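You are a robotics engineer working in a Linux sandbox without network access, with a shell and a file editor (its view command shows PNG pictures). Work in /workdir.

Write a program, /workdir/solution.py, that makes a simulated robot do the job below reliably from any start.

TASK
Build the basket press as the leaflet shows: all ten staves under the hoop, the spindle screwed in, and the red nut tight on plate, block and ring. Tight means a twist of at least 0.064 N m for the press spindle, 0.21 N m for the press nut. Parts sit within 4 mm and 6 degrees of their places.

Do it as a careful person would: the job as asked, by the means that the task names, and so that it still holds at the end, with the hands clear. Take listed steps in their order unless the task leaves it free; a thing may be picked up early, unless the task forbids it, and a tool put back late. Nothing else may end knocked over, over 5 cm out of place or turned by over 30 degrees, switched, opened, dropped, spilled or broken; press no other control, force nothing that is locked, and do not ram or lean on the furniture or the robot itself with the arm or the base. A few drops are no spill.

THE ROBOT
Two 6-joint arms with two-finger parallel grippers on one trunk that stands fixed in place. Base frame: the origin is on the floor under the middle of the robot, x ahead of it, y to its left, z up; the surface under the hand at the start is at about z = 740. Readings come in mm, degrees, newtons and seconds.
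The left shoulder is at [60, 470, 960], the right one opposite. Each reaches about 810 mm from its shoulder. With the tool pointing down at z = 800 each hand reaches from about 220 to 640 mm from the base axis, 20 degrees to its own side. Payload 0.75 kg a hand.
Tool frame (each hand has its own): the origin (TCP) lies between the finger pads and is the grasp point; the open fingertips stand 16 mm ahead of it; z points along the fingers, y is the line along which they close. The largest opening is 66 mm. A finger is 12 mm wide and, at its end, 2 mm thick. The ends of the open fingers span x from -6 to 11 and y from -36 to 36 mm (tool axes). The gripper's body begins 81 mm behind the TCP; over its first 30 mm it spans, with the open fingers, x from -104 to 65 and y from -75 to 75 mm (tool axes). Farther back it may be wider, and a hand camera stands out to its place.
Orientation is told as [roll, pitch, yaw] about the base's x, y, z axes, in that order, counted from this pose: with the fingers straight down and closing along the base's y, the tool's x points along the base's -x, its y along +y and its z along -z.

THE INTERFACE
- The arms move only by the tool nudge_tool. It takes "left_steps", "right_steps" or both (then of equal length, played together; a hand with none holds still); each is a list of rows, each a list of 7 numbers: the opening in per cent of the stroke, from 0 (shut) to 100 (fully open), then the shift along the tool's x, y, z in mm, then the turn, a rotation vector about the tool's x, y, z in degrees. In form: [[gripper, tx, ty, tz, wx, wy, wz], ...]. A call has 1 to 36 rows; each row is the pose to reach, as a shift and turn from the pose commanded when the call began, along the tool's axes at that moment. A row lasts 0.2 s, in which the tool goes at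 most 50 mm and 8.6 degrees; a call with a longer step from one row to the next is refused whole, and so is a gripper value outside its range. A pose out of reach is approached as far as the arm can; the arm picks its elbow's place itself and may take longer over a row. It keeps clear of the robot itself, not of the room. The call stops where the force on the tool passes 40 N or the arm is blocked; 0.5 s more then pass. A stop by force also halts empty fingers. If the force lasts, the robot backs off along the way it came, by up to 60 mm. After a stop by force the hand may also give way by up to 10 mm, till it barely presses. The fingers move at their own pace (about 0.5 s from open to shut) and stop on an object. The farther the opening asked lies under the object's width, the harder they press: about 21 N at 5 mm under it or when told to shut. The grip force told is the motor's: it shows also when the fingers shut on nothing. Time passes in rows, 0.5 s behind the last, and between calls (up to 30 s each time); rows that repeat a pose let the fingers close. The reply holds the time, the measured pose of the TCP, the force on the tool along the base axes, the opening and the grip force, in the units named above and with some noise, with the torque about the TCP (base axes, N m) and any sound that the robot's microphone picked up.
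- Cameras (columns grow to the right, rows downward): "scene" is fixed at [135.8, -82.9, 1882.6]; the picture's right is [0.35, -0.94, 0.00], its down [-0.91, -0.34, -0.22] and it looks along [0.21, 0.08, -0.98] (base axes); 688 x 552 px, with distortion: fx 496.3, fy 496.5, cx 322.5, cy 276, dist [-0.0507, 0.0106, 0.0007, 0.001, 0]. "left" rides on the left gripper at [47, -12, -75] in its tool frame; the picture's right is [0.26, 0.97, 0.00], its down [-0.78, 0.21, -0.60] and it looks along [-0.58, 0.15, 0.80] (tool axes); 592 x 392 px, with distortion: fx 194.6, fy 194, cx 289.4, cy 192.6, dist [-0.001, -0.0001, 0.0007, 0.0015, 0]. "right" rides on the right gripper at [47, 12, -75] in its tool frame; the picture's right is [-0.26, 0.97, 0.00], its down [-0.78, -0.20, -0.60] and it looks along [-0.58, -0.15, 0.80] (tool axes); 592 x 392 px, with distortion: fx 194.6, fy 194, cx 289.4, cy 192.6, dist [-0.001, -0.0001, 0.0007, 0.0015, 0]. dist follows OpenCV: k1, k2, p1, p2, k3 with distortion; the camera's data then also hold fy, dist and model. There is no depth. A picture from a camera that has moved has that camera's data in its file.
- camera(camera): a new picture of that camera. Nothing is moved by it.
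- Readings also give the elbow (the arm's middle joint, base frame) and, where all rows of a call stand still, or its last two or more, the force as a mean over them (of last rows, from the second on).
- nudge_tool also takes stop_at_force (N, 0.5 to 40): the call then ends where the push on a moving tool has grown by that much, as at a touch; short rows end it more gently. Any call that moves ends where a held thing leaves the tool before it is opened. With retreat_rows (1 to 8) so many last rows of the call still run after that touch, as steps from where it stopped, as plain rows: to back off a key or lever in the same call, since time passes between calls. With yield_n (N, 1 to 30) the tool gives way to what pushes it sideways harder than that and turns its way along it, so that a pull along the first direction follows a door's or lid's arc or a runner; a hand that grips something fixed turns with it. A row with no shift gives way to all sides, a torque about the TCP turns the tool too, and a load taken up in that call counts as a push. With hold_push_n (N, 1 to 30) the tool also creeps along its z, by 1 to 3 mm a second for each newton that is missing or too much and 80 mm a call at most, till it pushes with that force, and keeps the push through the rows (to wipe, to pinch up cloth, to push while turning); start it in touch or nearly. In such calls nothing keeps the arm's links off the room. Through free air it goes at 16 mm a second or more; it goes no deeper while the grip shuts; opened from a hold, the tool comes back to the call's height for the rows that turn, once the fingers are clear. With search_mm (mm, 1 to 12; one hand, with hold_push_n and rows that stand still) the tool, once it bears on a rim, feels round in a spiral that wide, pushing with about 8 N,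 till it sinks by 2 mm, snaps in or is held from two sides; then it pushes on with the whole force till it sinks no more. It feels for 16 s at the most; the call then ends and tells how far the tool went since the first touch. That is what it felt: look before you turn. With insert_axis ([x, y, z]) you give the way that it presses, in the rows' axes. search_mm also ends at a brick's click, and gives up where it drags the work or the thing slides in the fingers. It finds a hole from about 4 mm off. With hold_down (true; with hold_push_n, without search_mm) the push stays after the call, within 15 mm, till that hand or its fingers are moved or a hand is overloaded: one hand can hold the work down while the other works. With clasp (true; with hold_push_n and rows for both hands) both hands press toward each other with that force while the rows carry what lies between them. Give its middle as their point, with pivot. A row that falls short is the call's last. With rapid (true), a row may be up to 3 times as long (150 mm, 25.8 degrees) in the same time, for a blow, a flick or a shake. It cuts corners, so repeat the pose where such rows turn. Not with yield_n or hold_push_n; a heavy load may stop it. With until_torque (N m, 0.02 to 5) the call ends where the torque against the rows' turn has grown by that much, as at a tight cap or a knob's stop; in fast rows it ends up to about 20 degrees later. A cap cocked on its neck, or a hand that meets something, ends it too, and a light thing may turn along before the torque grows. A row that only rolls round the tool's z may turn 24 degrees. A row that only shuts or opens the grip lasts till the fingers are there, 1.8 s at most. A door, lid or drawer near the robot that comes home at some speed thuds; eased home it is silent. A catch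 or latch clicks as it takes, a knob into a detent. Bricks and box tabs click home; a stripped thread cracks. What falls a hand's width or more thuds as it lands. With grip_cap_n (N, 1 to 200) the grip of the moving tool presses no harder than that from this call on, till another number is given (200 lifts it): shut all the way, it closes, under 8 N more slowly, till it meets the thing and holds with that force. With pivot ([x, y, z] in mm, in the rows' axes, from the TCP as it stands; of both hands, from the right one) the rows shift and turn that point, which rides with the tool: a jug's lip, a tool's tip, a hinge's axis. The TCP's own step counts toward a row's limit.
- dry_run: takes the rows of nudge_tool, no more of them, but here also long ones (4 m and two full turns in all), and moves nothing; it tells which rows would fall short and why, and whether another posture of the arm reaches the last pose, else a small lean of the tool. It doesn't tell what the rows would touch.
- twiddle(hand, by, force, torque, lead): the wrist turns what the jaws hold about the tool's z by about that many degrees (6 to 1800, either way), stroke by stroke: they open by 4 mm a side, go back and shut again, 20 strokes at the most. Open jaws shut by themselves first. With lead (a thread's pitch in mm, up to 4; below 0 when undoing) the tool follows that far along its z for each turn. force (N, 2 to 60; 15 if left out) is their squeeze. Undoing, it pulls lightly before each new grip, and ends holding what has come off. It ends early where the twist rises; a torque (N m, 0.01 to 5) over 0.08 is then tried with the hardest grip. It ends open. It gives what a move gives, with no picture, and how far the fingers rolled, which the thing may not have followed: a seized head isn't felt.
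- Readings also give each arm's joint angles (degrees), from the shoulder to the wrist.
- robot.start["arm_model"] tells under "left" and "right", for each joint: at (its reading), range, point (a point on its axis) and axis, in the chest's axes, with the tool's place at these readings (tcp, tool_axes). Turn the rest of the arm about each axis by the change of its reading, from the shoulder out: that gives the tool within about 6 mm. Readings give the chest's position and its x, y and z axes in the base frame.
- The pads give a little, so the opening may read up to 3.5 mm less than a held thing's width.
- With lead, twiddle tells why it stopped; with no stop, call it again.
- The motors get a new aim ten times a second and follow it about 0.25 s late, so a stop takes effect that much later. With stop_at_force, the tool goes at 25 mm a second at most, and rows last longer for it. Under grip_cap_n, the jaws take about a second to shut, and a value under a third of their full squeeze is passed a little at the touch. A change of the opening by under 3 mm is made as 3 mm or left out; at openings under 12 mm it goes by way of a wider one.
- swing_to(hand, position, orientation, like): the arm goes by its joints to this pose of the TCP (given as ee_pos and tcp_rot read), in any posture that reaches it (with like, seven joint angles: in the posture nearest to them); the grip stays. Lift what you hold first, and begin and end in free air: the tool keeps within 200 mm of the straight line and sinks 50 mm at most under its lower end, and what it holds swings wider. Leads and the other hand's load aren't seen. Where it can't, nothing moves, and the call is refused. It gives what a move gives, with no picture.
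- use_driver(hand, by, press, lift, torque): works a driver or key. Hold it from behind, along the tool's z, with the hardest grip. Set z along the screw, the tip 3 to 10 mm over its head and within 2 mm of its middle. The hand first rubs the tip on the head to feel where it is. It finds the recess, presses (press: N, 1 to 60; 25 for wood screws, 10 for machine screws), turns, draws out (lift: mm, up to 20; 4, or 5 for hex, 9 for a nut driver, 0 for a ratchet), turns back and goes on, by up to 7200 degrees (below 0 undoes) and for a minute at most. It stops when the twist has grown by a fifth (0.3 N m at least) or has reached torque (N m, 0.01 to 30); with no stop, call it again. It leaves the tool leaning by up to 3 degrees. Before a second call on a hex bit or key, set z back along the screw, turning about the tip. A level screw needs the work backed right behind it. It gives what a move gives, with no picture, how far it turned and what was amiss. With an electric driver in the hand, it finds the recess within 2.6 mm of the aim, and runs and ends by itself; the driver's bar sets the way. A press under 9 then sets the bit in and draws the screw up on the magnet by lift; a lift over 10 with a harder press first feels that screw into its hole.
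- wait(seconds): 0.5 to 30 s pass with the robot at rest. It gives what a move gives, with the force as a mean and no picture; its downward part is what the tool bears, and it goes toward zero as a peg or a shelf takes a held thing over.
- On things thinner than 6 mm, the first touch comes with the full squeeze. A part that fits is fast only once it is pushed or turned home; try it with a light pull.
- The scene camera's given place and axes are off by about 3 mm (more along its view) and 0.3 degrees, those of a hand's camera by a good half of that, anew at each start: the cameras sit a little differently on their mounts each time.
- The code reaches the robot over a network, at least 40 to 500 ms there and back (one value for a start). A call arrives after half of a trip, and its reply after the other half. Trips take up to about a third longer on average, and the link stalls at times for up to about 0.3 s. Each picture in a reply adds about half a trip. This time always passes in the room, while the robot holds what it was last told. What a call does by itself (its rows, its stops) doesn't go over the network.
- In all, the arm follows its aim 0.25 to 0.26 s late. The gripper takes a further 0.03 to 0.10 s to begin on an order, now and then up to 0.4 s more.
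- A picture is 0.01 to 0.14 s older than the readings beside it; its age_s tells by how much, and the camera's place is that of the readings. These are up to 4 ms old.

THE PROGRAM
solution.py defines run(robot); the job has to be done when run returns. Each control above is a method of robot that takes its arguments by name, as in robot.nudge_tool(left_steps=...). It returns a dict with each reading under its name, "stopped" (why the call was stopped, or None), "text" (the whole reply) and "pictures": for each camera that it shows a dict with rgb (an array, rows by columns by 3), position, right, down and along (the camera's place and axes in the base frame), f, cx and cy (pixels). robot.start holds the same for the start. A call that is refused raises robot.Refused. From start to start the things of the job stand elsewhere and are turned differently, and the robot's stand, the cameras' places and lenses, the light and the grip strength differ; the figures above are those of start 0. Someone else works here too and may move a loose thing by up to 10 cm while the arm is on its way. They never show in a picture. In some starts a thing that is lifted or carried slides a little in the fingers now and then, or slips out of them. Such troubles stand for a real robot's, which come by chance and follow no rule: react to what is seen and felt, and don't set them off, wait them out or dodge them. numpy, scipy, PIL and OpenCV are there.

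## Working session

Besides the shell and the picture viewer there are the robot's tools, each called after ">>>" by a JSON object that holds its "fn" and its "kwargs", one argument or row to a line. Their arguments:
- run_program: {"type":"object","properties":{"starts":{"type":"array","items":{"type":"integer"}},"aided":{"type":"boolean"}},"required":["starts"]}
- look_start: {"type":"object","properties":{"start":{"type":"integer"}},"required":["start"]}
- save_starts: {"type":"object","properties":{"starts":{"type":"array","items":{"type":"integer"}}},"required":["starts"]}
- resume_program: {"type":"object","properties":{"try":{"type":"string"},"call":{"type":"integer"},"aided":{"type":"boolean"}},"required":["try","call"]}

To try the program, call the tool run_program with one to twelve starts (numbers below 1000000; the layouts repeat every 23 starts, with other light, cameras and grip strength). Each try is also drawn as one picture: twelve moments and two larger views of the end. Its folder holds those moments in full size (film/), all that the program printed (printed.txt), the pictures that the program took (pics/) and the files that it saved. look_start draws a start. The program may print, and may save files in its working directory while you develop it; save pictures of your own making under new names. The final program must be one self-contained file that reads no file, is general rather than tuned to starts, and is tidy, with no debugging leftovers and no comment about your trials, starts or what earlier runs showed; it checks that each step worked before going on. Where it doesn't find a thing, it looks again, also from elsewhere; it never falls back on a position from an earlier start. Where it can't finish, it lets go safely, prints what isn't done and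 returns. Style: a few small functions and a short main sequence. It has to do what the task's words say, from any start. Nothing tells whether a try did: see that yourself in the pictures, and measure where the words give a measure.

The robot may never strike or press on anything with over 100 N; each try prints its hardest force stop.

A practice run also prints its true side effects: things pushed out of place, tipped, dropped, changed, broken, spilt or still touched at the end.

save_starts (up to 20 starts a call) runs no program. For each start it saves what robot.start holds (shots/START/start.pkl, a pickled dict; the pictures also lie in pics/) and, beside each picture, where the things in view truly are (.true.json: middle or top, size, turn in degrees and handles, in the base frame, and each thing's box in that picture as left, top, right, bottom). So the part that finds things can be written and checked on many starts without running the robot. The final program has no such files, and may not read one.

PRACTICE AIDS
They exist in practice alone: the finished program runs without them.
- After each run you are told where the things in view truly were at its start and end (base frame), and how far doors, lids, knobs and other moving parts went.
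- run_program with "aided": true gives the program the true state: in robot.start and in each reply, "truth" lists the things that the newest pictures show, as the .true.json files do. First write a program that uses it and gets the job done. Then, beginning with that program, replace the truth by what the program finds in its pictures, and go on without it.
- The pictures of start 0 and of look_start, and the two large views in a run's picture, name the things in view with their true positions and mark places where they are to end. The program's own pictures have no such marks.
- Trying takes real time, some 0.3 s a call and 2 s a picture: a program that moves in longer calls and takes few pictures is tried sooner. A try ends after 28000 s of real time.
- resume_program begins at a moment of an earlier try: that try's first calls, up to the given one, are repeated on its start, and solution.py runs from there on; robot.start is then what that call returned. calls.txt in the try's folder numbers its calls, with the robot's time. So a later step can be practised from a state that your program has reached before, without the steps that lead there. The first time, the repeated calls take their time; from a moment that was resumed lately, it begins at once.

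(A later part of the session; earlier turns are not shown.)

```bash
cd /workdir; cat src/e_plan.py src/e_travel.py src/f_fallen.py
```

```text
# ---------------------------------------------------------------- free space

ROOMY = 18.                       # the least gap kept while swinging
REST = {side: ik(side, pose(leaning(0, 0), (270, y, 1090))) for side, y in (('left', 400), ('right', -400))}


def joint_path(stops):
    """Even steps through these joint readings, none of which takes the hand much over 30 mm."""
    reached = np.cumsum([0, *norm(np.diff(stops, axis=0) * [650, 650, 500, 260, 300, 230], axis=1) + 1e-6])
    at = np.linspace(0, reached[-1], int(reached[-1] / 30) + 2)[1:]
    return np.array([np.interp(at, reached, angles) for angles in np.transpose(stops)]).T


class Space:
    """What one arm has to keep clear of: things, fences, and the other arm as it stands or in the postures given."""

    def __init__(self, cell, arm, postures=None, without=(), loaded=True):
        self.arm, other = arm, cell.other(arm)
        solids = [(t.body, t.pose(), 0) for t in cell.things if t is not arm.held and t not in without]
        solids += [(b, T, 0) for b, T in cell.fences]
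        for q in [other.q] if postures is None else postures:
            solids += [(b, T, 12) for b, T in arm_bodies(other.side, q, other.opening, other.link.pose(q))]
        self.solids = [(b, inv(T), tf(T, b.cloud), pad) for b, T, pad in solids]
        self.centres = np.array([tf(T, b.middle) for b, T, _ in solids])
        self.radii = np.array([b.radius + pad for b, _, pad in solids])
        self.load = [(arm.held.body, arm.held.local())] if arm.held and loaded else []

    def gap(self, q, opening, gap=ROOMY):
        """The least gap at these joint readings, up to the one given."""
        tool = self.arm.link.pose(q)
        for body, T in arm_bodies(self.arm.side, q, opening, tool) + [(b, tool @ T) for b, T in self.load]:
            cloud, back = tf(T, body.cloud), inv(T)
            gap = min(gap, cloud[:, 2].min() - TABLE)
            for i in np.flatnonzero(norm(self.centres - tf(T, body.middle), axis=1) < self.radii + body.radius + gap):
                other, to_other, points, pad = self.solids[i]
                gap = min(other.distance(tf(to_other, cloud), gap + pad), body.distance(tf(back, points), gap + pad)) - pad
        return gap

    def way_out(self, T, opening, shortest=36):
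        """The straight shift that takes the hand from T into the open with most room to spare, or None."""
        q = self.arm.link.solve(T)
        if q is None:
            return None
        floor, home = min(self.gap(q, opening) - .7, 4), heading(SHOULDER[self.arm.side] - T[:3, 3])
        ways = [UP, -T[:3, 2]] + [rot(2, home + radians(a)) @ rot(1, radians(t)) @ UP
                                  for t, a in product((25, 55, 80), (0, 50, -50, 100, -100, 180))]
        best, least = None, np.inf
        for k, way in enumerate(ways):
            cost = 60. * (k > 1)
            for length in (6, 12, 24, 36, 50, 65, 80, 100, 120, 145):
                q = self.arm.link.solve(shifted(T, length * way))
                gap = -np.inf if q is None else self.gap(q, opening)
                cost += (ROOMY - gap) ** 2 + 10
                if gap < floor or cost > least:
                    break
                total = cost + 20 * (ROOMY - gap) ** 2
                if gap > 9 and length >= shortest and total < least:
                    best, least = length * way, total
        return best

    def crowding(self, path, floor, limit):
        """What a path costs for its length and for gaps that don't grow from floor at its ends up to 40 mm."""
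        cost = len(path) / 4
        for i, q in enumerate(path):
            need = min(floor + 4 * min(i, len(path) - 1 - i), 40)
            gap = self.gap(q, self.arm.width, need)
            cost += (need - gap) ** 2 / max(gap, 1)
            if gap < min(floor, 4) or cost > limit:
                return np.inf
        return cost

    def righted(self, q):
        """The readings with the wrist turned so that the load hangs upright, as far as the wrist allows."""
        T = self.arm.link.pose(q) @ pose(p=(0, 0, -HAND_LENGTH))
        axis = np.cross((T @ self.load[0][1])[:3, 2], UP)
        for share in (1, .7, .4):
            R = Rotation.from_rotvec(share * axis).as_matrix() @ T[:3, :3]
            level = self.arm.link.solve(pose(R, T[:3, 3] + HAND_LENGTH * R[:, 2]))
            if level is not None and abs(level - q).max() < 1.2:
                return level
        return q

    def route(self, a, b):
        """Joint readings that lead through free air from a to b, or None. An upright load is kept so."""
        upright = self.load and all((self.arm.link.pose(q) @ self.load[0][1])[2, 2] > .95 for q in (a, b))
        floor = min(self.gap(q, self.arm.width) for q in (a, b)) - 1.5
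        raised, rest = np.array([0, -1., 0, 0, 0, 0]), REST[self.arm.side]
        best, least = None, np.inf
        for via, (i, j) in product(([], [rest]), sorted(product((0, .15, .35), repeat=2), key=sum)):
            path = joint_path([a, a + i * raised, *via, b + j * raised, b])
            if upright:
                path = joint_path([a, *map(self.righted, path[2:-2:3]), b])
            cost = self.crowding(path, floor, least)
            best, least = (path, cost) if cost < least else (best, least)
            if least < len(path) / 4 + 2:
                break
        return best


# ---------------------------------------------------------------- grips

Grip = namedtuple('Grip', 'tool width spread cost')


def pinch(azimuth, tilt, low, level, y=0.):
    """Tool pose whose finger ends reach down to low and lie squarely on the part's axis at the height level."""
    slope, rise, R = np.tan(abs(tilt)) + 1e-6, level - low, leaning(azimuth, tilt)
    behind, ahead = min(rise * slope, 14), np.clip(min(rise / slope, 14 / cos(tilt) - rise * slope), 0, 14)
    forward = np.copysign(1, tilt) * np.array([cos(azimuth), sin(azimuth), 0])
    return pose(R, (0, y, low) - forward * (ahead - behind) / 2 - R @ (PAD[int(tilt >= 0)], 0, TIP))


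def family(width, spread, low, level, cost=0., azimuth=0, y=0., tilts=range(-60, 81, 10)):
    """Grips that differ in tilt; a positive tilt keeps the camera under the fingers, where it sees the part."""
    return [Grip(pinch(radians(azimuth), radians(t), low, level, y), width, spread, cost + ((t - 20) / 25) ** 2 + 2 * (t < 0))
            for t in tilts]


def lying(width, spread, thickness, places, roll=0):
    """Grips from above on a long part that lies on its side, at these places along it."""
    low = max(thickness - 20, 3)
    return [Grip(flat(0, 0, z, radians(roll)) @ pose(rot(1, -pi / 2), (thickness / 2, 0, 0))
                 @ pinch(azimuth, radians(lean) * -cos(azimuth), low, (low + thickness) / 2), width, spread,
                 k + azimuth + ((lean - 20) / 15) ** 2)
            for (k, z), azimuth, lean in product(enumerate(places), (0, pi), range(0, 51, 10))]


GRIPS = {
    'stave': [g for low, level, cost in ((78, 89, 0), (86, 93, 1), (90, 95, 3))
              for g in family(10, 20, low, level, cost) + family(28, 36, low, level, cost + 1, 90)]
    + [g for azimuth in (72, 108) for g in family(29.5, 38, 82, 90, 20, azimuth, tilts=range(40, 81, 10))],
    'hoop': [g for y in (60.3, -60.3) for g in family(16, 26, 3, 15, y=y)],
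    'spindle': family(13.4, 30, 118, 132, tilts=range(0, 81, 10)),
    'plate': family(41.6, 56, 62, 75) + family(41.6, 56, 73, 81, 1),
    'block': family(52, OPEN, 5, 13),
    'ring': family(36, 50, 3, 7),
    'nut': [g for a in range(-40, 41, 20) for g in family(30, 44, 5, 14, (a / 40) ** 2, a, tilts=range(-20, 71, 10))],
}
PASSING_GRIPS = family(13.4, 30, 58, 68, -6, tilts=(70, 80))      # these leave the spindle's top to the other hand
FALLEN_GRIPS = {'stave': lying(10, 24, 28, (88, 72, 55)) + [g for s in (42, 35) for g in lying(28, s, 10, (88, 72, 55), 90)],
                'spindle': lying(13.4, 30, 13.4, (128, 100, 63))}


def evenly(count):
    """Angles round the circle, each at no cost."""
    return {2 * pi * i / count: 0 for i in range(count)}


def symmetries(kind):
    """The turns after which a part looks as before."""
    turns = [flat(0, 0, 0, angle) for angle in evenly(2 if kind in ('stave', 'nut') else 24)]
    return turns + [T @ pose(rot(0, pi), (0, 0, 100)) for T in turns if kind == 'stave']


# ---------------------------------------------------------------- choosing hand and grip

class Seat(namedtuple('Seat', 'parent local angles mouth drops sweep', defaults=[0])):
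    """A place for a part, at local on parent or on the table, that takes it at any of the angles (at their cost).

    The part meets it from the height mouth on, may be let go at one of the heights drops,
    and is given a first clockwise sweep if it is to be screwed.
    """

    def pose(self, height=0., angle=0.):
        return (self.parent.pose() if self.parent else np.eye(4)) @ self.local @ flat(0, 0, height, angle)

    def height(self, thing):
        return (inv(self.pose()) @ thing.pose())[2, 3]

    def under(self, thing):
        """Whether the thing is down on this seat."""
        return norm((inv(self.pose()) @ thing.pose())[:3, 3] * (.6, .6, 1)) < 4.5 and thing.upright()


End = namedtuple('End', 'cost choice poses')
Plan = namedtuple('Plan', 'cost arm grip take give')
CLEAR_RAY = rot(1, radians(-13)) @ UP      # where a hand camera looks past its fingers
HOVER = 14.                       # how high over the mouth a part arrives


def strain(q):
    """How awkward a posture is: elbow nearly straight, wrist nearly straight, a joint near its stop, or the arm near the trunk."""
    if q is None or (q < JOINT_LOW).any() or (q > JOINT_HIGH).any():
        return np.inf
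    near = np.maximum(radians(20) - np.minimum(q - JOINT_LOW, JOINT_HIGH - q), 0)
    return (near ** 3).sum() / radians(8) ** 3 + (q[3] / radians(70)) ** 2 + (max(abs(q[0]) - radians(70), 0) / radians(2.5)) ** 2


def cramp(gap):
    return np.inf if gap < 1.2 else (max(0, 7 - gap) / 2) ** 2


def takes(things, grip):
    for thing in things:
        T = thing.pose()
        for turn in symmetries(thing.kind):
            tool = T @ turn @ grip.tool
            if tool[2, 2] < .1:
                yield End(0, (thing, turn @ grip.tool), [tool, shifted(tool, (thing.depth + 8) * UP)])


def gives(seat, grip):
    T = seat.pose()
    for (angle, cost), drop in product(seat.angles.items(), seat.drops):
        swept = [(drop, angle - share * seat.sweep) for share in (.25, .5, .75, 1) if seat.sweep]
        poses = [T @ flat(0, 0, *stage) @ grip.tool for stage in [(drop, angle), (seat.mouth + HOVER, angle), *swept]]
        yield End(cost + (drop - seat.drops[0]) / 5, (angle, drop), poses)


def rated(arm, ends):
    """The ends within reach, with their strain added, the easiest first."""
    bias = inv(arm.link.pose(REST[arm.side])) @ fk(arm.side, REST[arm.side])
    ends = [e._replace(cost=e.cost + max(strain(ik(arm.side, T @ bias)) for T in e.poses)) for e in ends]
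    return sorted((e for e in ends if e.cost < np.inf), key=lambda e: e.cost)


def roomiest(space, grip, ends, limit):
    """Of rated ends the best once the gaps count too; its cost is infinite if none stays under limit."""
    best = End(np.inf, None, [])
    for end in ends:
        if end.cost >= min(limit, best.cost):
            break
        postures = [space.arm.link.solve(T) for T in end.poses]
        if all(q is not None for q in postures):
            cost = end.cost + cramp(min(space.gap(q, grip.spread) for q in postures))
            if cost < min(limit, best.cost) and space.way_out(end.poses[0], grip.spread) is not None:
                best = end._replace(cost=cost)
    return best


def choose(cell, things, seat, grips, arms):
    """The best plan to take one of the things and put it on the seat. Either may be left out."""
    free, options = [End(0, None, [])], []
    for arm, grip in product(arms, grips):
        giving = rated(arm, gives(seat, grip)) if seat else free
        taking = giving and (rated(arm, takes(things, grip)) if things else free)
        if taking:
            options.append(Plan(grip.cost + taking[0].cost + giving[0].cost, arm, grip, taking, giving))
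    best, spaces = Plan(60., None, None, None, None), {}
    for arm in arms:
        other = cell.other(arm)
        parked = [REST[other.side]]
        spaces[arm] = Space(cell, arm, None if other.held else parked), Space(cell, arm, parked, things)
    for bound, arm, grip, taking, giving in sorted(options, key=lambda plan: plan.cost):
        if bound >= best.cost:
            break
        room = best.cost - grip.cost
        give = roomiest(spaces[arm][1], grip, giving, room - taking[0].cost) if seat else free[0]
        take = roomiest(spaces[arm][0], grip, taking, room - give.cost) if things else free[0]
        if take.cost + give.cost < room:
            best = Plan(grip.cost + take.cost + give.cost, arm, grip, take, give)
    return best


def viewpoints(space, target, distances, rolls=(0,)):
    """Easy postures in the open from which the arm's camera looks at the target."""
    arm = space.arm
    for turn, tilt, distance, roll in product(range(-45, 46, 15), (15, 35, 55, 70), distances, rolls):
        R = leaning(heading(target - SHOULDER[arm.side]) + radians(turn), radians(tilt), radians(roll))
        q = arm.link.solve(pose(R, target - R @ (distance * CLEAR_RAY + arm.mount[:3, 3])))
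        if strain(q) < 6 and space.gap(q, OPEN, 30) > 29:
            yield q


def vantage(cell, arm, things, postures=None):
    """The posture in which the arm's camera sees most edges of the things, or None."""
    view = cell.view(arm, cell.robot.start['pictures'][arm.side])

    def seen(q):
        view.stances[arm.link] = q, OPEN
        return sum(np.sqrt(len(view.visible(thing, view.eye(), view.occluders())[0])) for thing in things)

    return max(viewpoints(Space(cell, arm, postures), things[0].middle(), (200, 260, 340, 450)), key=seen, default=None)
# ---------------------------------------------------------------- moving through free air

def leave(cell, arm):
    """Draws the hand out into the open, unless it is there."""
    space, T = Space(cell, arm), arm.link.pose()
    if space.gap(arm.q, arm.width) < ROOMY - 5:
        out = space.way_out(T, arm.width)
        say('  leave', arm.side, out)  #dbg
        if out is None:
            arm.slide(T[:3, 3], 45 * UP)
        else:
            arm.line(shifted(T, out), 15)


def travel(cell, arm, q):
    if abs(q - arm.q).max() > .04:
        leave(cell, arm)
        path = Space(cell, arm).route(arm.q, q)
        if path is None:
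            raise Trouble(f'no free way for the {arm.side} arm')
        arm.follow(path)


def park(cell, arm):
    travel(cell, arm, REST[arm.side])
    if not arm.held and arm.opening < OPEN:
        arm.grip(OPEN)


def approach(cell, arm, T, shortest):
    """Swings the hand to where a straight move leads to T. Returns the direction back from there."""
    out = Space(cell, arm).way_out(T, arm.width, shortest)
    say('  approach', arm.side, out)  #dbg
    if out is None:
        raise Trouble(f'no room for the {arm.side} hand')
    travel(cell, arm, arm.link.solve(shifted(T, out)))
    return unit(out)


def post(cell, arm, things, postures=None):
    """Sends a free hand to where it can watch the things, clear of the other arm's postures. Returns it in a list."""
    q = None if arm.held else vantage(cell, arm, things, postures)
    if q is None or Space(cell, arm).route(arm.q, q) is None:
        return []
    travel(cell, arm, q)
    return [arm]


def inspect(cell, things):
    """A close picture of the things, in a list, from the nearest free hand that can get one."""
    for arm in cell.arms:
        park(cell, arm)
    for arm in sorted(cell.arms, key=lambda arm: norm(things[0].pose()[:3, 3] - SHOULDER[arm.side])):
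        if post(cell, arm, things):
            return [cell.view(arm)]
    return []
# ---------------------------------------------------------------- finding a long part that has fallen

SCATTER = 230.                    # how far from the hand a part may come to rest


def edge_field(image):
    """The edges of an image as doubled directions: complex numbers of a size up to 1."""
    image = np.log(image.clip(0) + 12)
    slope = cv2.Sobel(image, -1, 1, 0) - 1j * cv2.Sobel(image, -1, 0, 1)
    return ((slope ** 2).sum(2) / ((abs(slope) ** 2).sum(2) + .25)).astype(np.complex64)


class Clue:
    """The sharp edges in a picture that none of the known things accounts for."""

    def __init__(self, view, things):
        self.view, self.eye, screens = view, view.eye(), view.occluders()
        if view.fit(things, commit=False):
            self.eye = view.last.eye
        field, known = edge_field(view.image + 40), np.zeros((*view.image.shape[:2], 2), np.float32)
        field = gaussian_filter(field, .6) - gaussian_filter(field, 2.5)
        for a, middle, b in np.vstack([view.visible(thing, self.eye, screens)[1] for thing in things]):
            way = -2 * heading((b - a)[::-1])
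            cv2.line(known, *np.rint([2 * a - middle, 2 * b - middle]).astype(int), (cos(way), sin(way)), 2)
        alike = (field * (known @ [1, 1j])).real.clip(0) / (abs(field) + 1e-6)
        self.field = np.pad((field * (1 - alike ** 2) / (gaussian_filter(abs(field), 5) + .06))[1:-1, 1:-1], 1)

    def support(self, points, directions):
        """How well it shows edges that pass these points in these directions; a mean over each row."""
        uv = self.view.project(points, self.eye)
        way = np.angle((self.view.project(points + directions, self.eye) - uv) @ [1j, 1])
        column, row = np.moveaxis(np.rint(uv).clip(0, np.array(self.field.shape[::-1]) - 1).astype(int), -1, 0)
        return (self.field[row, column] * np.exp(-2j * way)).real.clip(-1, 1).mean(-1)

    def lines(self, length, near):
        """For each straight edge in the picture, the places in space (pairs of ends) where it may lie."""
        heights = TABLE + np.array([h for h in product(np.arange(2, 175, 3.5), repeat=2) if min(h) < 80])
        for segment in cv2.createLineSegmentDetector(quant=1).detect(self.view.image[..., 1].astype(np.uint8))[0]:
            rays = self.view.rays(segment.reshape(2, 2)) @ self.eye[:3, :3].T
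            ends = self.eye[:3, 3] + rays * ((heights - self.eye[2, 3]) / np.minimum(rays[:, 2], -.01))[..., None]
            span = norm(ends[:, 1] - ends[:, 0], axis=1)
            ends = ends[(span > .3 * length) & (span < 1.1 * length) & (norm((ends.mean(1) - near)[:, :2], axis=1) < SCATTER)]
            if len(ends) and norm(segment[0, :2] - segment[0, 2:]) > 12 and line_support([self], ends[:1]) > .2:
                yield ends


def line_support(clues, ends):
    points = np.linspace(ends[:, 0], ends[:, 1], 11, axis=1)[:, 1:-1]
    return sum(clue.support(points, .01 * np.diff(ends, axis=1)) for clue in clues)


def rested(T, body):
    """The pose of a body's middle, set square and down on the table where it nearly is so."""
    up = T[2, :3] * (abs(T[2, :3]) > (.2, .2, .07))
    T = T @ twist(np.r_[0, 0, 0, np.cross(unit(up), T[2, :3])])
    floating = tf(T, body.cloud - body.middle)[:, 2].min() - TABLE
    return shifted(T, -floating * (floating < 4) * UP)


def toppled(cell, thing, views):
    """Poses of its middle in which a long part that is lost may lie, lean or stand, the likeliest first."""
    others, size, rng = [t for t in cell.landmarks() if t is not thing], thing.body.high - thing.body.low, np.random.default_rng(0)
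    clues, corners = [Clue(view, others) for view in views], np.array(list(product((-.5, .5), (-.5, .5), (0,)))) * size
    points = np.array([c + (0, 0, z * size[2]) for c in corners for z in np.linspace(-.44, .44, 7)]
                      + [(x, y, z) * size for x, y, z in product((-.25, .25), (-.5, .5), (-.48, .48))])
    directions = np.array([UP] * 28 + [(1, 0, 0)] * 8)

    def best(turns, middles, count):
        turned = turns.as_matrix().swapaxes(1, 2)
        placed = points @ turned + middles[:, None]
        up, floating = turned[..., 2], placed[..., 2].min(1) - TABLE
        unrest = .4 * abs(up[:, 0] * up[:, 1]) + .4 * np.minimum(abs(up[:, 2]), .1) + .01 * np.minimum(abs(floating), 4 - floating.clip(None, 0))
        merit = np.mean([clue.support(placed, directions @ turned) for clue in clues], axis=0) - unrest
        order = np.argsort(-merit)[:count]
        return merit[order], turns[order], middles[order]

    lines, found, solids = [], [], [(t.body, t.pose()) for t in others] + cell.fences
    for ends in (ends for clue in clues for ends in clue.lines(size[2], thing.lost_at)):
        merit = line_support(clues, ends) * norm(ends[:, 1] - ends[:, 0], axis=1) ** .5
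        lines += [(merit[i], ends[i]) for i in np.argsort(-merit)[:2]]
    for _, (a, b) in sorted(lines, key=lambda line: -line[0])[:200]:
        way = unit(b - a)
        rolls = Rotation.from_euler('zyz', [(r, np.arccos(way[2]), heading(way)) for r in evenly(24) for _ in range(4)])
        middles = np.tile([a + way * size[2] / 2, b - way * size[2] / 2], (48, 1))
        found.append(best(rolls, middles + rolls.apply(np.tile(corners[[0, 0, 1, 1]], (24, 1))), 1))
    tried = []
    for merit, turns, middles in sorted(found, key=lambda f: -f[0][0]):
        T = pose(turns[0].as_matrix(), middles[0]) @ pose(p=-thing.body.middle)
        if len(tried) < 40 and all(body.distance(tf(inv(at) @ T, thing.body.cloud), 1) > -6 for body, at in solids):
            for spread in (2, 1.5, 1, .7, .5):
                i, jolt = rng.integers(len(turns), size=150), spread * rng.normal(size=(150, 6)) * (1, 1, 3, .02, .02, .12)
                merit, turns, middles = best(turns[i] * Rotation.from_rotvec(jolt[:, 3:]), middles[i] + turns[i].apply(jolt[:, :3]), 5)
            tried.append((merit[0], pose(turns[0].as_matrix(), middles[0])))
    tried.sort(key=lambda trial: -trial[0])
    for i, (merit, T) in enumerate(tried):
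        if all(norm(T[:3, 3] - better[:3, 3]) > 6 for _, better in tried[:i]):
            thing.merit = merit  #dbg
            yield rested(T, thing.body)
```

```bash
cd /workdir; cat src/f_survey.py src/g_handle.py
```

```text
# ---------------------------------------------------------------- finding things

MESH = 2.                         # mm per cell of the maps
BENCH = (130, 898), (-700, 596)
YAWS = {'base': range(-18, 18, 6), 'leaflet': range(-8, 9, 2), 'rack': range(0, 180, 3), 'nut': range(0, 180, 8),
        'holder': range(0, 90, 10)}
STATIONS = [[(350, 360, -5, -8), (450, 360, 22, -8), (450, 100, 22, -8), (350, 100, -5, -8)],     # x, y, tilt, azimuth
            [(300, 230, -15, -8), (540, 420, 45, 0), (540, 220, 45, -8), (480, 40, 38, -25)]]
UNSEEN = Body(box((200, 900), (-700, 900), (TABLE, 915))), np.eye(4)
NEXT_WORKPLACE = Body(box((150, 900), (440, 1200), (TABLE, 860)), box((150, 900), (700, 1200), (TABLE, 960)))


def plan_edges(parts):
    """The level edges that show from above, by height: places and doubled directions, as complex numbers."""
    eye, out = np.array([0, 0, 1e5]), {}
    lines = [tf(T, line) for body, T in parts for solid in body.solids for line in solid.edges(tf(inv(T), eye))]
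    for a, b in (pair for line in lines for pair in pairwise(line) if abs(pair[0][2] - pair[1][2]) < .1):
        n = int(norm(b - a) / MESH) + 1
        points = a + (np.arange(n)[:, None] + .5) / n * (b - a)
        hidden = np.any([s.hides(tf(inv(T), eye), tf(inv(T), points), -.6) for body, T in parts for s in body.solids], axis=0)
        for x, y, z in points[~hidden]:
            out.setdefault(round(z / 4) * 4, []).append((x + 1j * y, norm(b - a) / n * np.exp(2j * heading(b - a))))
    return {z: np.array(edges).T for z, edges in out.items()}


def edge_map(view, X, Y, z):
    """The picture's edges laid onto the plane at that height, as doubled directions."""
    uv = view.project(np.dstack([X, Y, np.full_like(X, TABLE + z)]), view.eye())
    return edge_field(view.sample(uv)) * view.inside(uv)


def match_map(edges, spectra, yaw, slack):
    """How well the edges, turned by yaw, match all pictures at each place, give or take slack."""
    total, stencils, size = sum(abs(d).sum() for _, d in edges.values()), {}, 2 * int(slack / MESH) + 1
    for z, (places, directions) in edges.items():
        stencil, at = np.zeros_like(spectra[0][z]), np.round(places * np.exp(1j * yaw) / MESH)
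        np.add.at(stencil, (at.real.astype(int), at.imag.astype(int)), directions * np.exp(2j * yaw) / total)
        stencils[z] = fft2(stencil).conj()
    matches = (ifft2(sum(spectrum[z] * stencils[z] for z in edges)).real.clip(0) for spectrum in spectra)
    return cv2.blur(sum(cv2.dilate(m, np.ones((size, size))) ** 2 for m in matches), (size // 2 | 1,) * 2)


def candidates(cell, thing, views, slack):
    """Places on the table where the thing may stand, the likeliest first."""
    kit = cell.kit(thing)
    edges = plan_edges([(thing.body, np.eye(4))] + [(t.body, t.local()) for t in kit[1:]])
    X, Y = np.meshgrid(*[np.arange(*span, MESH) for span in BENCH], indexing='ij')
    spectra = [{z: fft2(edge_map(view, X, Y, z)) for z in edges} for view in views]
    score, turned = np.zeros_like(X), np.zeros_like(X)
    for yaw in radians(YAWS.get(thing.kind, [0])):
        match = match_map(edges, spectra, yaw, slack)
        turned[match > score], score = yaw, np.maximum(score, match)
    ground = np.c_[X.ravel(), Y.ravel(), np.full(X.size, TABLE + 3)]
    for other in (t for t in cell.things if t not in kit and t.parent is None):
        points = tf(inv(other.pose()), ground)
        score[np.min([s.distance(points) for s in other.body.solids], axis=0).reshape(X.shape) < 8] = 0
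    while score.max() > 0:
        best = np.unravel_index(score.argmax(), score.shape)
        yield flat(X[best], Y[best], TABLE, turned[best])
        score[np.hypot(X - X[best], Y - Y[best]) < 25] = 0


def find(cell, thing, views):
    """Looks for a thing that stands on the table. Returns whether it is there."""
    belief, slack, trials = cell.belief, 24 if thing.kind == 'base' else 8, []
    sigma = (slack * .7, 25 if thing.kind == 'leaflet' else slack * .7, .2, .1, .1, 4)
    x, P = belief.x, belief.P
    for T in islice(candidates(cell, thing, views, slack), 4):
        belief.x, belief.P = x, P
        thing.put(T, sigma)
        trials.append((fit_all(views, cell.kit(thing), .55), T, belief.x, belief.P))
        if trials[-1][0] > .8:
            break
    say('  find', thing.kind, [(round(float(t[0]), 2), t[1][:2, 3].tolist()) for t in trials])  #dbg
    for share, T, *state in sorted(trials, key=lambda trial: -trial[0])[:2]:
        thing.put(T, sigma)
        belief.x, belief.P = state
        if thing.kind == 'leaflet' and share > .3:      # an obstacle only: its shape is too rough to learn from
            T, belief.x, belief.P = thing.pose(), x, P
            thing.put(T, ON_TABLE)
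            return True
        if share > .6 or share > .3 and refit(inspect(cell, cell.kit(thing)), cell.kit(thing), [thing]) > .5:
            return True
    belief.x, belief.P = x, P
    thing.put(NOWHERE, sigma)
    return False


def scan(cell, stations):
    """Pictures of the table: one from above with the arms out of the way, and one from each hand at each station."""
    for arm in sorted(cell.arms, key=lambda arm: -abs(arm.link.pose()[1, 3])):
        park(cell, arm)
    views = [cell.view()]
    for arm in (arm for arm in cell.arms if not arm.held):
        side = np.sign(SHOULDER[arm.side][1])
        for x, y, tilt, azimuth in stations:
            q = arm.link.solve(pose(leaning(side * radians(azimuth), radians(tilt)), (x, side * y, 985)))
            if q is not None:
                travel(cell, arm, q)
                views.append(cell.view(arm))
        park(cell, arm)
    return views


def look_around(cell, target):
    """Pictures of a place from directions that lie far apart, never twice the same."""
    for arm in cell.arms:
        park(cell, arm)
    views, target = [cell.view()], target + cell.rng.normal(size=3) * 10
    for arm, count in zip(sorted(cell.arms, key=lambda arm: -norm(target - SHOULDER[arm.side])), (4, 7)):
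        def novelty(q):
            ray = unit(tf(arm.link.pose(q), arm.mount[:3, 3]) - target)
            return min(norm(ray - unit(view.eye()[:3, 3] - target)) for view in views) + ray[2] / 2 + cell.rng.random() / 10

        postures = list(viewpoints(Space(cell, arm), target, (260, 340)))
        while postures and len(views) < count:
            postures.sort(key=novelty)
            travel(cell, arm, postures.pop())
            views.append(cell.view(arm))
            refit(views[-1:], cell.landmarks(), [arm.link])
        park(cell, arm)
    return views


def survey(cell, things):
    """Finds these things, wherever they stand. Till then the arms keep above all that may be on the table."""
    views = []
    cell.fences.append(UNSEEN)
    try:
        for stations in STATIONS:
            views += scan(cell, stations)
            things = [thing for thing in things if not find(cell, thing, views)]
            if not things:
                return
    finally:
        cell.fences.pop()
    raise Trouble('not found: ' + ', '.join(thing.kind for thing in things))


def calibrate(cell, arm):
    """Looks at the base from those postures in which the hand's place is least sure."""
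    postures = list(viewpoints(Space(cell, arm), cell.the('base').pose()[:3, 3], [330], (0, 60, -60, 120, -120)))
    for _ in range(4):
        say('  doubt', np.percentile([arm.link.doubt(q) for q in postures], [0, 50, 100]), len(postures))  #dbg
        postures.sort(key=arm.link.doubt)
        travel(cell, arm, postures.pop())
        before = arm.link.pose()  #dbg
        refit([cell.view(arm)], cell.landmarks(), [arm.link])
        say('  calibrated', np.degrees(arm.q), err(arm.link.pose(), before))  #dbg
    park(cell, arm)


def find_parts(cell):
    survey(cell, [thing for thing in cell.things if thing.parent is None])
    base = cell.the('base')
    cell.fences = [(NEXT_WORKPLACE, flat(0, base.pose()[1, 3], 0)), (leaflet_body(900), cell.the('leaflet').pose())]
    for arm in cell.arms:
        calibrate(cell, arm)
# ---------------------------------------------------------------- picking and placing

SEEN = .45                        # the share of a thing's edges that proves it to be there
RIM = circle_points(12, 0, 6)
OFFER = Seat(None, flat(380, 0, 840), {radians(a): 0 for a in (-90, -75, 75, 90)}, 0, (0,))      # held out in the air
OFFSETS = [(0, 0), (0, 0), (1.5, 0), (-.8, 1.3), (-.8, -1.3)]


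def shows(views, things):
    """How many pieces of the things' edges lie in these pictures."""
    return sum(len(view.edgelets(things)[0]) for view in views) if things else 0


def sight(cell, eyes, anchor, without=None):
    """New pictures, fitted to the anchor and its parts, and to all else if little of that shows.

    Returns them and the share of the edges found.
    """
    views, loose = [cell.view(eye) for eye in eyes], [eye.link for eye in eyes]
    kit = [t for t in cell.kit(anchor) if t is not without] if anchor else []
    others, count = [t for t in cell.landmarks() if t not in kit and t is not without], shows(views, kit)
    if count < 60 + 40 * (kit[:1] != [cell.the('base')]) and shows(views, others) > 30:
        refit(views, others, loose)
    if not kit or anchor.kind == 'base' and count < 25:
        return views, 1
    return views, refit(views, kit, loose + [anchor] * (anchor.kind != 'base'))


def watch(cell, arm, eyes, anchor=None):
    """Finds out anew how the held part lies in the fingers and over the anchor."""
    thing, (views, share) = arm.held, sight(cell, eyes, anchor)
    if share < SEEN:
        raise Trouble(f'the place for the {thing.kind} is not where it was')
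    shiny = thing.kind == 'spindle'               # the near camera cannot tell the distance of shiny steel
    first, second = (views[1:], []) if shiny else (views[:1], views[1:])
    thing.loosen(.3 * shiny)
    if first and refit(first, [thing], [thing]) < SEEN and shows(first, [thing]) >= 25 * shiny:
        swings = [thing.pivot @ pose(rot(1, radians(a))) @ inv(thing.pivot) @ thing.local() for a in (0, 20, -20, 40, -40)]
        if guess(first, thing, [(T, np.multiply(IN_HAND, 7), arm.link, thing.pivot) for T in swings]) < SEEN - .1:
            raise Trouble(f'the {thing.kind} has shifted in the fingers')
    if second:
        thing.loosen(1)
        refit(second, [thing], [])


def turned(A, B):
    return norm(rotvec(A[:3, :3].T @ B[:3, :3]))


def reach_for(cell, arm, thing, tool, opening):
    """Sets the open fingers at the pose tool in the thing's frame, looking on the way that it is still there."""
    if not cell.other(arm).held:
        park(cell, cell.other(arm))
    leave(cell, arm)
    arm.grip(opening)
    back, space = approach(cell, arm, thing.pose() @ tool, 45), Space(cell, arm)
    postures = {length: arm.link.solve(shifted(thing.pose() @ tool, length * back)) for length in range(8, 45, 4)}
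    back *= next((length for length, q in postures.items() if q is not None and space.gap(q, opening) > 6.5), 45)
    for look in range(3):
        if sight(cell, [arm], thing.parent if isinstance(thing.parent, Thing) else thing)[1] < SEEN:
            raise Trouble(f'the {thing.kind} is not where it was')
        if not look or turned(arm.link.pose(), thing.pose() @ tool) > radians(2.5) and look < 2:
            arm.line(shifted(thing.pose() @ tool, back))
        else:
            break
    for share in (1, .5, 0):
        arm.settle(np.zeros(3), (thing.pose() @ tool)[:3, 3] + share * back, 1.3 if share else .8)


def close_on(arm, grip, name):
    arm.grip(0)
    if abs(arm.width - grip.width + 1) > 3.5:
        raise Trouble(f'the fingers missed the {name}')


def pick(cell, arm, grip, thing, tool):
    """Takes the thing from where it stands, or from the other hand, with the tool at that pose in its frame."""
    other, support, doubt = cell.other(arm), thing.parent, 1 if thing.upright() else 3
    reach_for(cell, arm, thing, tool, grip.spread)
    miss = inv(arm.link.pose()) @ thing.pose() @ tool
    close_on(arm, grip, thing.kind)
    say('  gripped', arm.width, 'miss', miss[:3, 3], np.degrees(rotvec(miss[:3, :3])))  #dbg
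    squared = twist([miss[0, 3], 0, miss[2, 3], 0, rotvec(miss[:3, :3])[1], 0])
    thing.put(squared @ inv(grip.tool), np.multiply(IN_HAND, doubt), arm.link, pose(p=(3, 0, 8)))
    arm.held = thing
    if other.held:
        other.held = None
        other.grip(grip.spread + 10)
        park(cell, other)
    elif support and support.kind != 'base':
        support.loosen(.3)
    arm.settle(np.zeros(3), arm.link.pose()[:3, 3] + (thing.depth + 10) * UP, 3)
    thing.depth = 0
    leave(cell, arm)
    refit([cell.view(arm)], [thing], [thing])
    say('  in hand', err(thing.local() @ grip.tool, np.eye(4)), truth(cell, thing))  #dbg


def align(cell, arm, seat, angle, offset, eyes):
    """Brings the held part square over the seat, its foot a little above the mouth."""
    thing = arm.held
    for look in range(5):
        if not look or turned(thing.pose(), seat.pose(0, angle)) > radians(2) and look < 3:
            arm.line(seat.pose(seat.mouth + 7, angle) @ inv(thing.local()))
        watch(cell, arm, eyes, seat.parent)
        goal = tf(seat.pose(seat.mouth + 5), (*offset, 0))
        miss = norm((goal - thing.pose()[:3, 3]) * [1, 1, .3])
        say('  align', err(thing.pose(), seat.pose(seat.mouth + 5, angle)), truth(cell, thing))  #dbg
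        arm.settle(thing.local()[:3, 3], goal)
        if miss < 2.5 and (look > 1 or turned(thing.pose(), seat.pose(0, angle)) < radians(2)):
            return


def descend(arm, goal, mouth):
    """Lowers the held part's foot to the goal, or till it bears on something. Returns the way asked for in vain."""
    foot, owed, sunk = arm.held.local()[:3, 3], 0., 0.
    at = tf(arm.link.pose(), foot)
    while owed < (9 if sunk < 2 else 20) and at[2] > goal[2] + .5:
        step = min(at[2] - goal[2] + 1, 5 if at[2] > mouth - 12 else 12)
        across = (goal - at)[:2] * (at[2] > mouth + 1.5 and owed < 2)
        arm.slide(at, np.r_[across, -step])
        before, at = at, tf(arm.link.pose(), foot)
        sunk = before[2] - at[2]
        owed = max(owed * (sunk < .6 * step) + step - sunk, 0)
        say('  down', at - goal, '%.1f' % owed, arm.force)  #dbg
    return owed


def wiggle(arm, seat, angle, drop):
    """Rocks a part that sticks on its way in. Returns the way asked for in vain, downward."""
    hand, aim = inv(arm.held.local()), max(seat.height(arm.held) - 10, drop - 2)
    arm.trace([seat.pose(aim, angle + radians(a)) @ hand for a in (0, 1.5, 3, 1, -1, -3, -1, 1, 2, 0, 0)])
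    say('  wiggled', err(arm.held.pose(), seat.pose(0, angle)), arm.force)  #dbg
    return max(seat.height(arm.held) - aim, 0)


def push_in(cell, arm, seat, angle, drop, offset, eyes):
    """Works the held part down for as long as it goes. Returns whether it is far enough in to be let go."""
    thing = arm.held
    for _ in range(8):
        owed = descend(arm, tf(seat.pose(drop), (*offset, -2 * (drop == 0))), seat.pose(seat.mouth)[2, 3])
        height = seat.height(thing)
        if height > drop + 4:
            owed = wiggle(arm, seat, angle, drop)
        if not drop + 4 < seat.height(thing) < height - 5:
            break
    arm.link.loosen(3)
    watch(cell, arm, eyes, seat.parent)
    height = seat.height(thing)
    say('  height %.1f owed %.1f' % (height, owed), truth(cell, thing))  #dbg
    arm.shift(.7 * owed * UP)
    return height < max(drop + 3.5, min(seat.mouth - (5.5 if any(offset) else 8), drop + 25))


def start_thread(cell, arm, seat, angle, drop, offset, eyes):
    """Turns the held part into its thread. Returns whether it then holds against a pull."""
    hand = inv(arm.held.local())
    descend(arm, tf(seat.pose(drop), (*offset, -2)), seat.pose(seat.mouth)[2, 3])
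    arm.trace([seat.pose(-5, a) @ hand for a in np.linspace(angle, angle - seat.sweep, 10)[1:]])
    at = arm.link.pose()[:3, 3]
    arm.slide(at, 22 * UP)
    risen = arm.link.pose()[2, 3] - at[2]
    say('  pulled', arm.link.pose()[:3, 3] - at, arm.force, truth(arm.cell, arm.held))  #dbg
    if risen < 10:
        arm.shift(.7 * (risen - 22) * UP)
    return risen < 10


def lower(cell, arm, seat, angle, drop, eyes):
    """Lets the held part down into the seat, trying beside the first place if it won't go in."""
    thing = arm.held
    for offset in OFFSETS:
        align(cell, arm, seat, angle, offset, eyes)
        if (start_thread if seat.sweep else push_in)(cell, arm, seat, angle, drop, offset, eyes):
            return
        arm.slide(thing.pose()[:3, 3], max(seat.mouth + 7 - seat.height(thing), 0) * UP)
        thing.loosen(1)
    raise Trouble(f'the {thing.kind} does not go into its place')


def confirm(cell, thing, seat, angle, eyes):
    """Makes sure in new pictures that the thing is down on the seat."""
    there, play = seat.local @ flat(0, 0, 0, angle), IN_SEAT[thing.kind] if seat.parent else ON_TABLE
    sigma = np.add(play, (0, 0, 0, 1.5 * (thing.kind == 'stave'), 0, 10 * (thing.kind == 'nut')))
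    thing.put(there, sigma, seat.parent)
    views = sight(cell, eyes, seat.parent, thing)[0]
    share = guess(views, thing, [(there, sigma + (0, 0, z, 0, 0, 0), seat.parent) for z in (0, 6)], 1)
    share = share if share > SEEN else refit(views, [thing], [thing])
    say('  placed', err(thing.pose(), seat.pose(0, angle)), truth(cell, thing))  #dbg
    if share < SEEN or not seat.under(thing):
        raise Trouble(f'the {thing.kind} is not in its place')
    thing.put(shifted(thing.local(), (there - thing.local())[2, 3] * UP), play, seat.parent)


def best_end(cell, arm, grip, seat):
    """The best way to bring the part to the seat, as it lies in the fingers now."""
    grip = grip._replace(tool=inv(arm.held.local()))
    return roomiest(Space(cell, arm, loaded=False), grip, rated(arm, gives(seat, grip)), np.inf)


def show(cell, arm, grip):
    """Holds the part out in the open for the other hand's camera, which sees how it leans."""
    end = best_end(cell, arm, grip, OFFER._replace(angles=evenly(24)))
    if end.poses:
        travel(cell, arm, arm.link.solve(end.poses[0]))
        arm.held.loosen(2)
        watch(cell, arm, [arm] + post(cell, cell.other(arm), [arm.held]))
        say('  shown', err(arm.held.local() @ grip.tool, np.eye(4)), truth(cell, arm.held))  #dbg
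        park(cell, cell.other(arm))


def place(cell, arm, grip, seat, planned=None):
    """Puts the held part on the seat, lets go, and checks that it stands there."""
    thing, other, eyes = arm.held, cell.other(arm), [arm]
    planned = best_end(cell, arm, grip, seat).choice or planned
    if planned is None:
        raise Trouble(f'no room to put the {thing.kind} down')
    angle, drop = planned

    def tool(height, turn=0.):
        return seat.pose(height, angle - turn) @ inv(thing.local())

    approach(cell, arm, tool(seat.mouth + HOVER), 12)
    views = sight(cell, eyes, seat.parent)[0]
    if refit(views, [thing], [thing] * (thing.kind != 'spindle')) < SEEN - .1 and thing.kind == 'spindle':
        raise Trouble('the spindle has shifted in the fingers')
    if thing.kind != 'stave' or not views[0].in_sight(tf(seat.pose(seat.mouth), RIM), views[0].eye(), []).all():
        arm.line(tool(seat.mouth + HOVER))
        postures = [arm.link.solve(T) for T in (tool(drop), tool(drop, seat.sweep), tool(drop + 50, seat.sweep))]
        eyes += post(cell, other, [thing, seat.parent or thing], [arm.q] + [q for q in postures if q is not None])
    lower(cell, arm, seat, angle, drop, eyes)
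    if thing.kind == 'hoop':
        arm.settle(thing.local()[:3, 3], seat.pose(seat.height(thing))[:3, 3])
    arm.grip(grip.spread)
    arm.held, thing.depth = None, seat.mouth
    thing.put(seat.local @ flat(0, 0, 0, angle - seat.sweep), IN_SEAT[thing.kind], seat.parent)
    leave(cell, arm)
    for neighbour in cell.fitted:
        neighbour.loosen(1 if thing.kind == 'hoop' else .3)
    confirm(cell, thing, seat, angle - seat.sweep, eyes)
```

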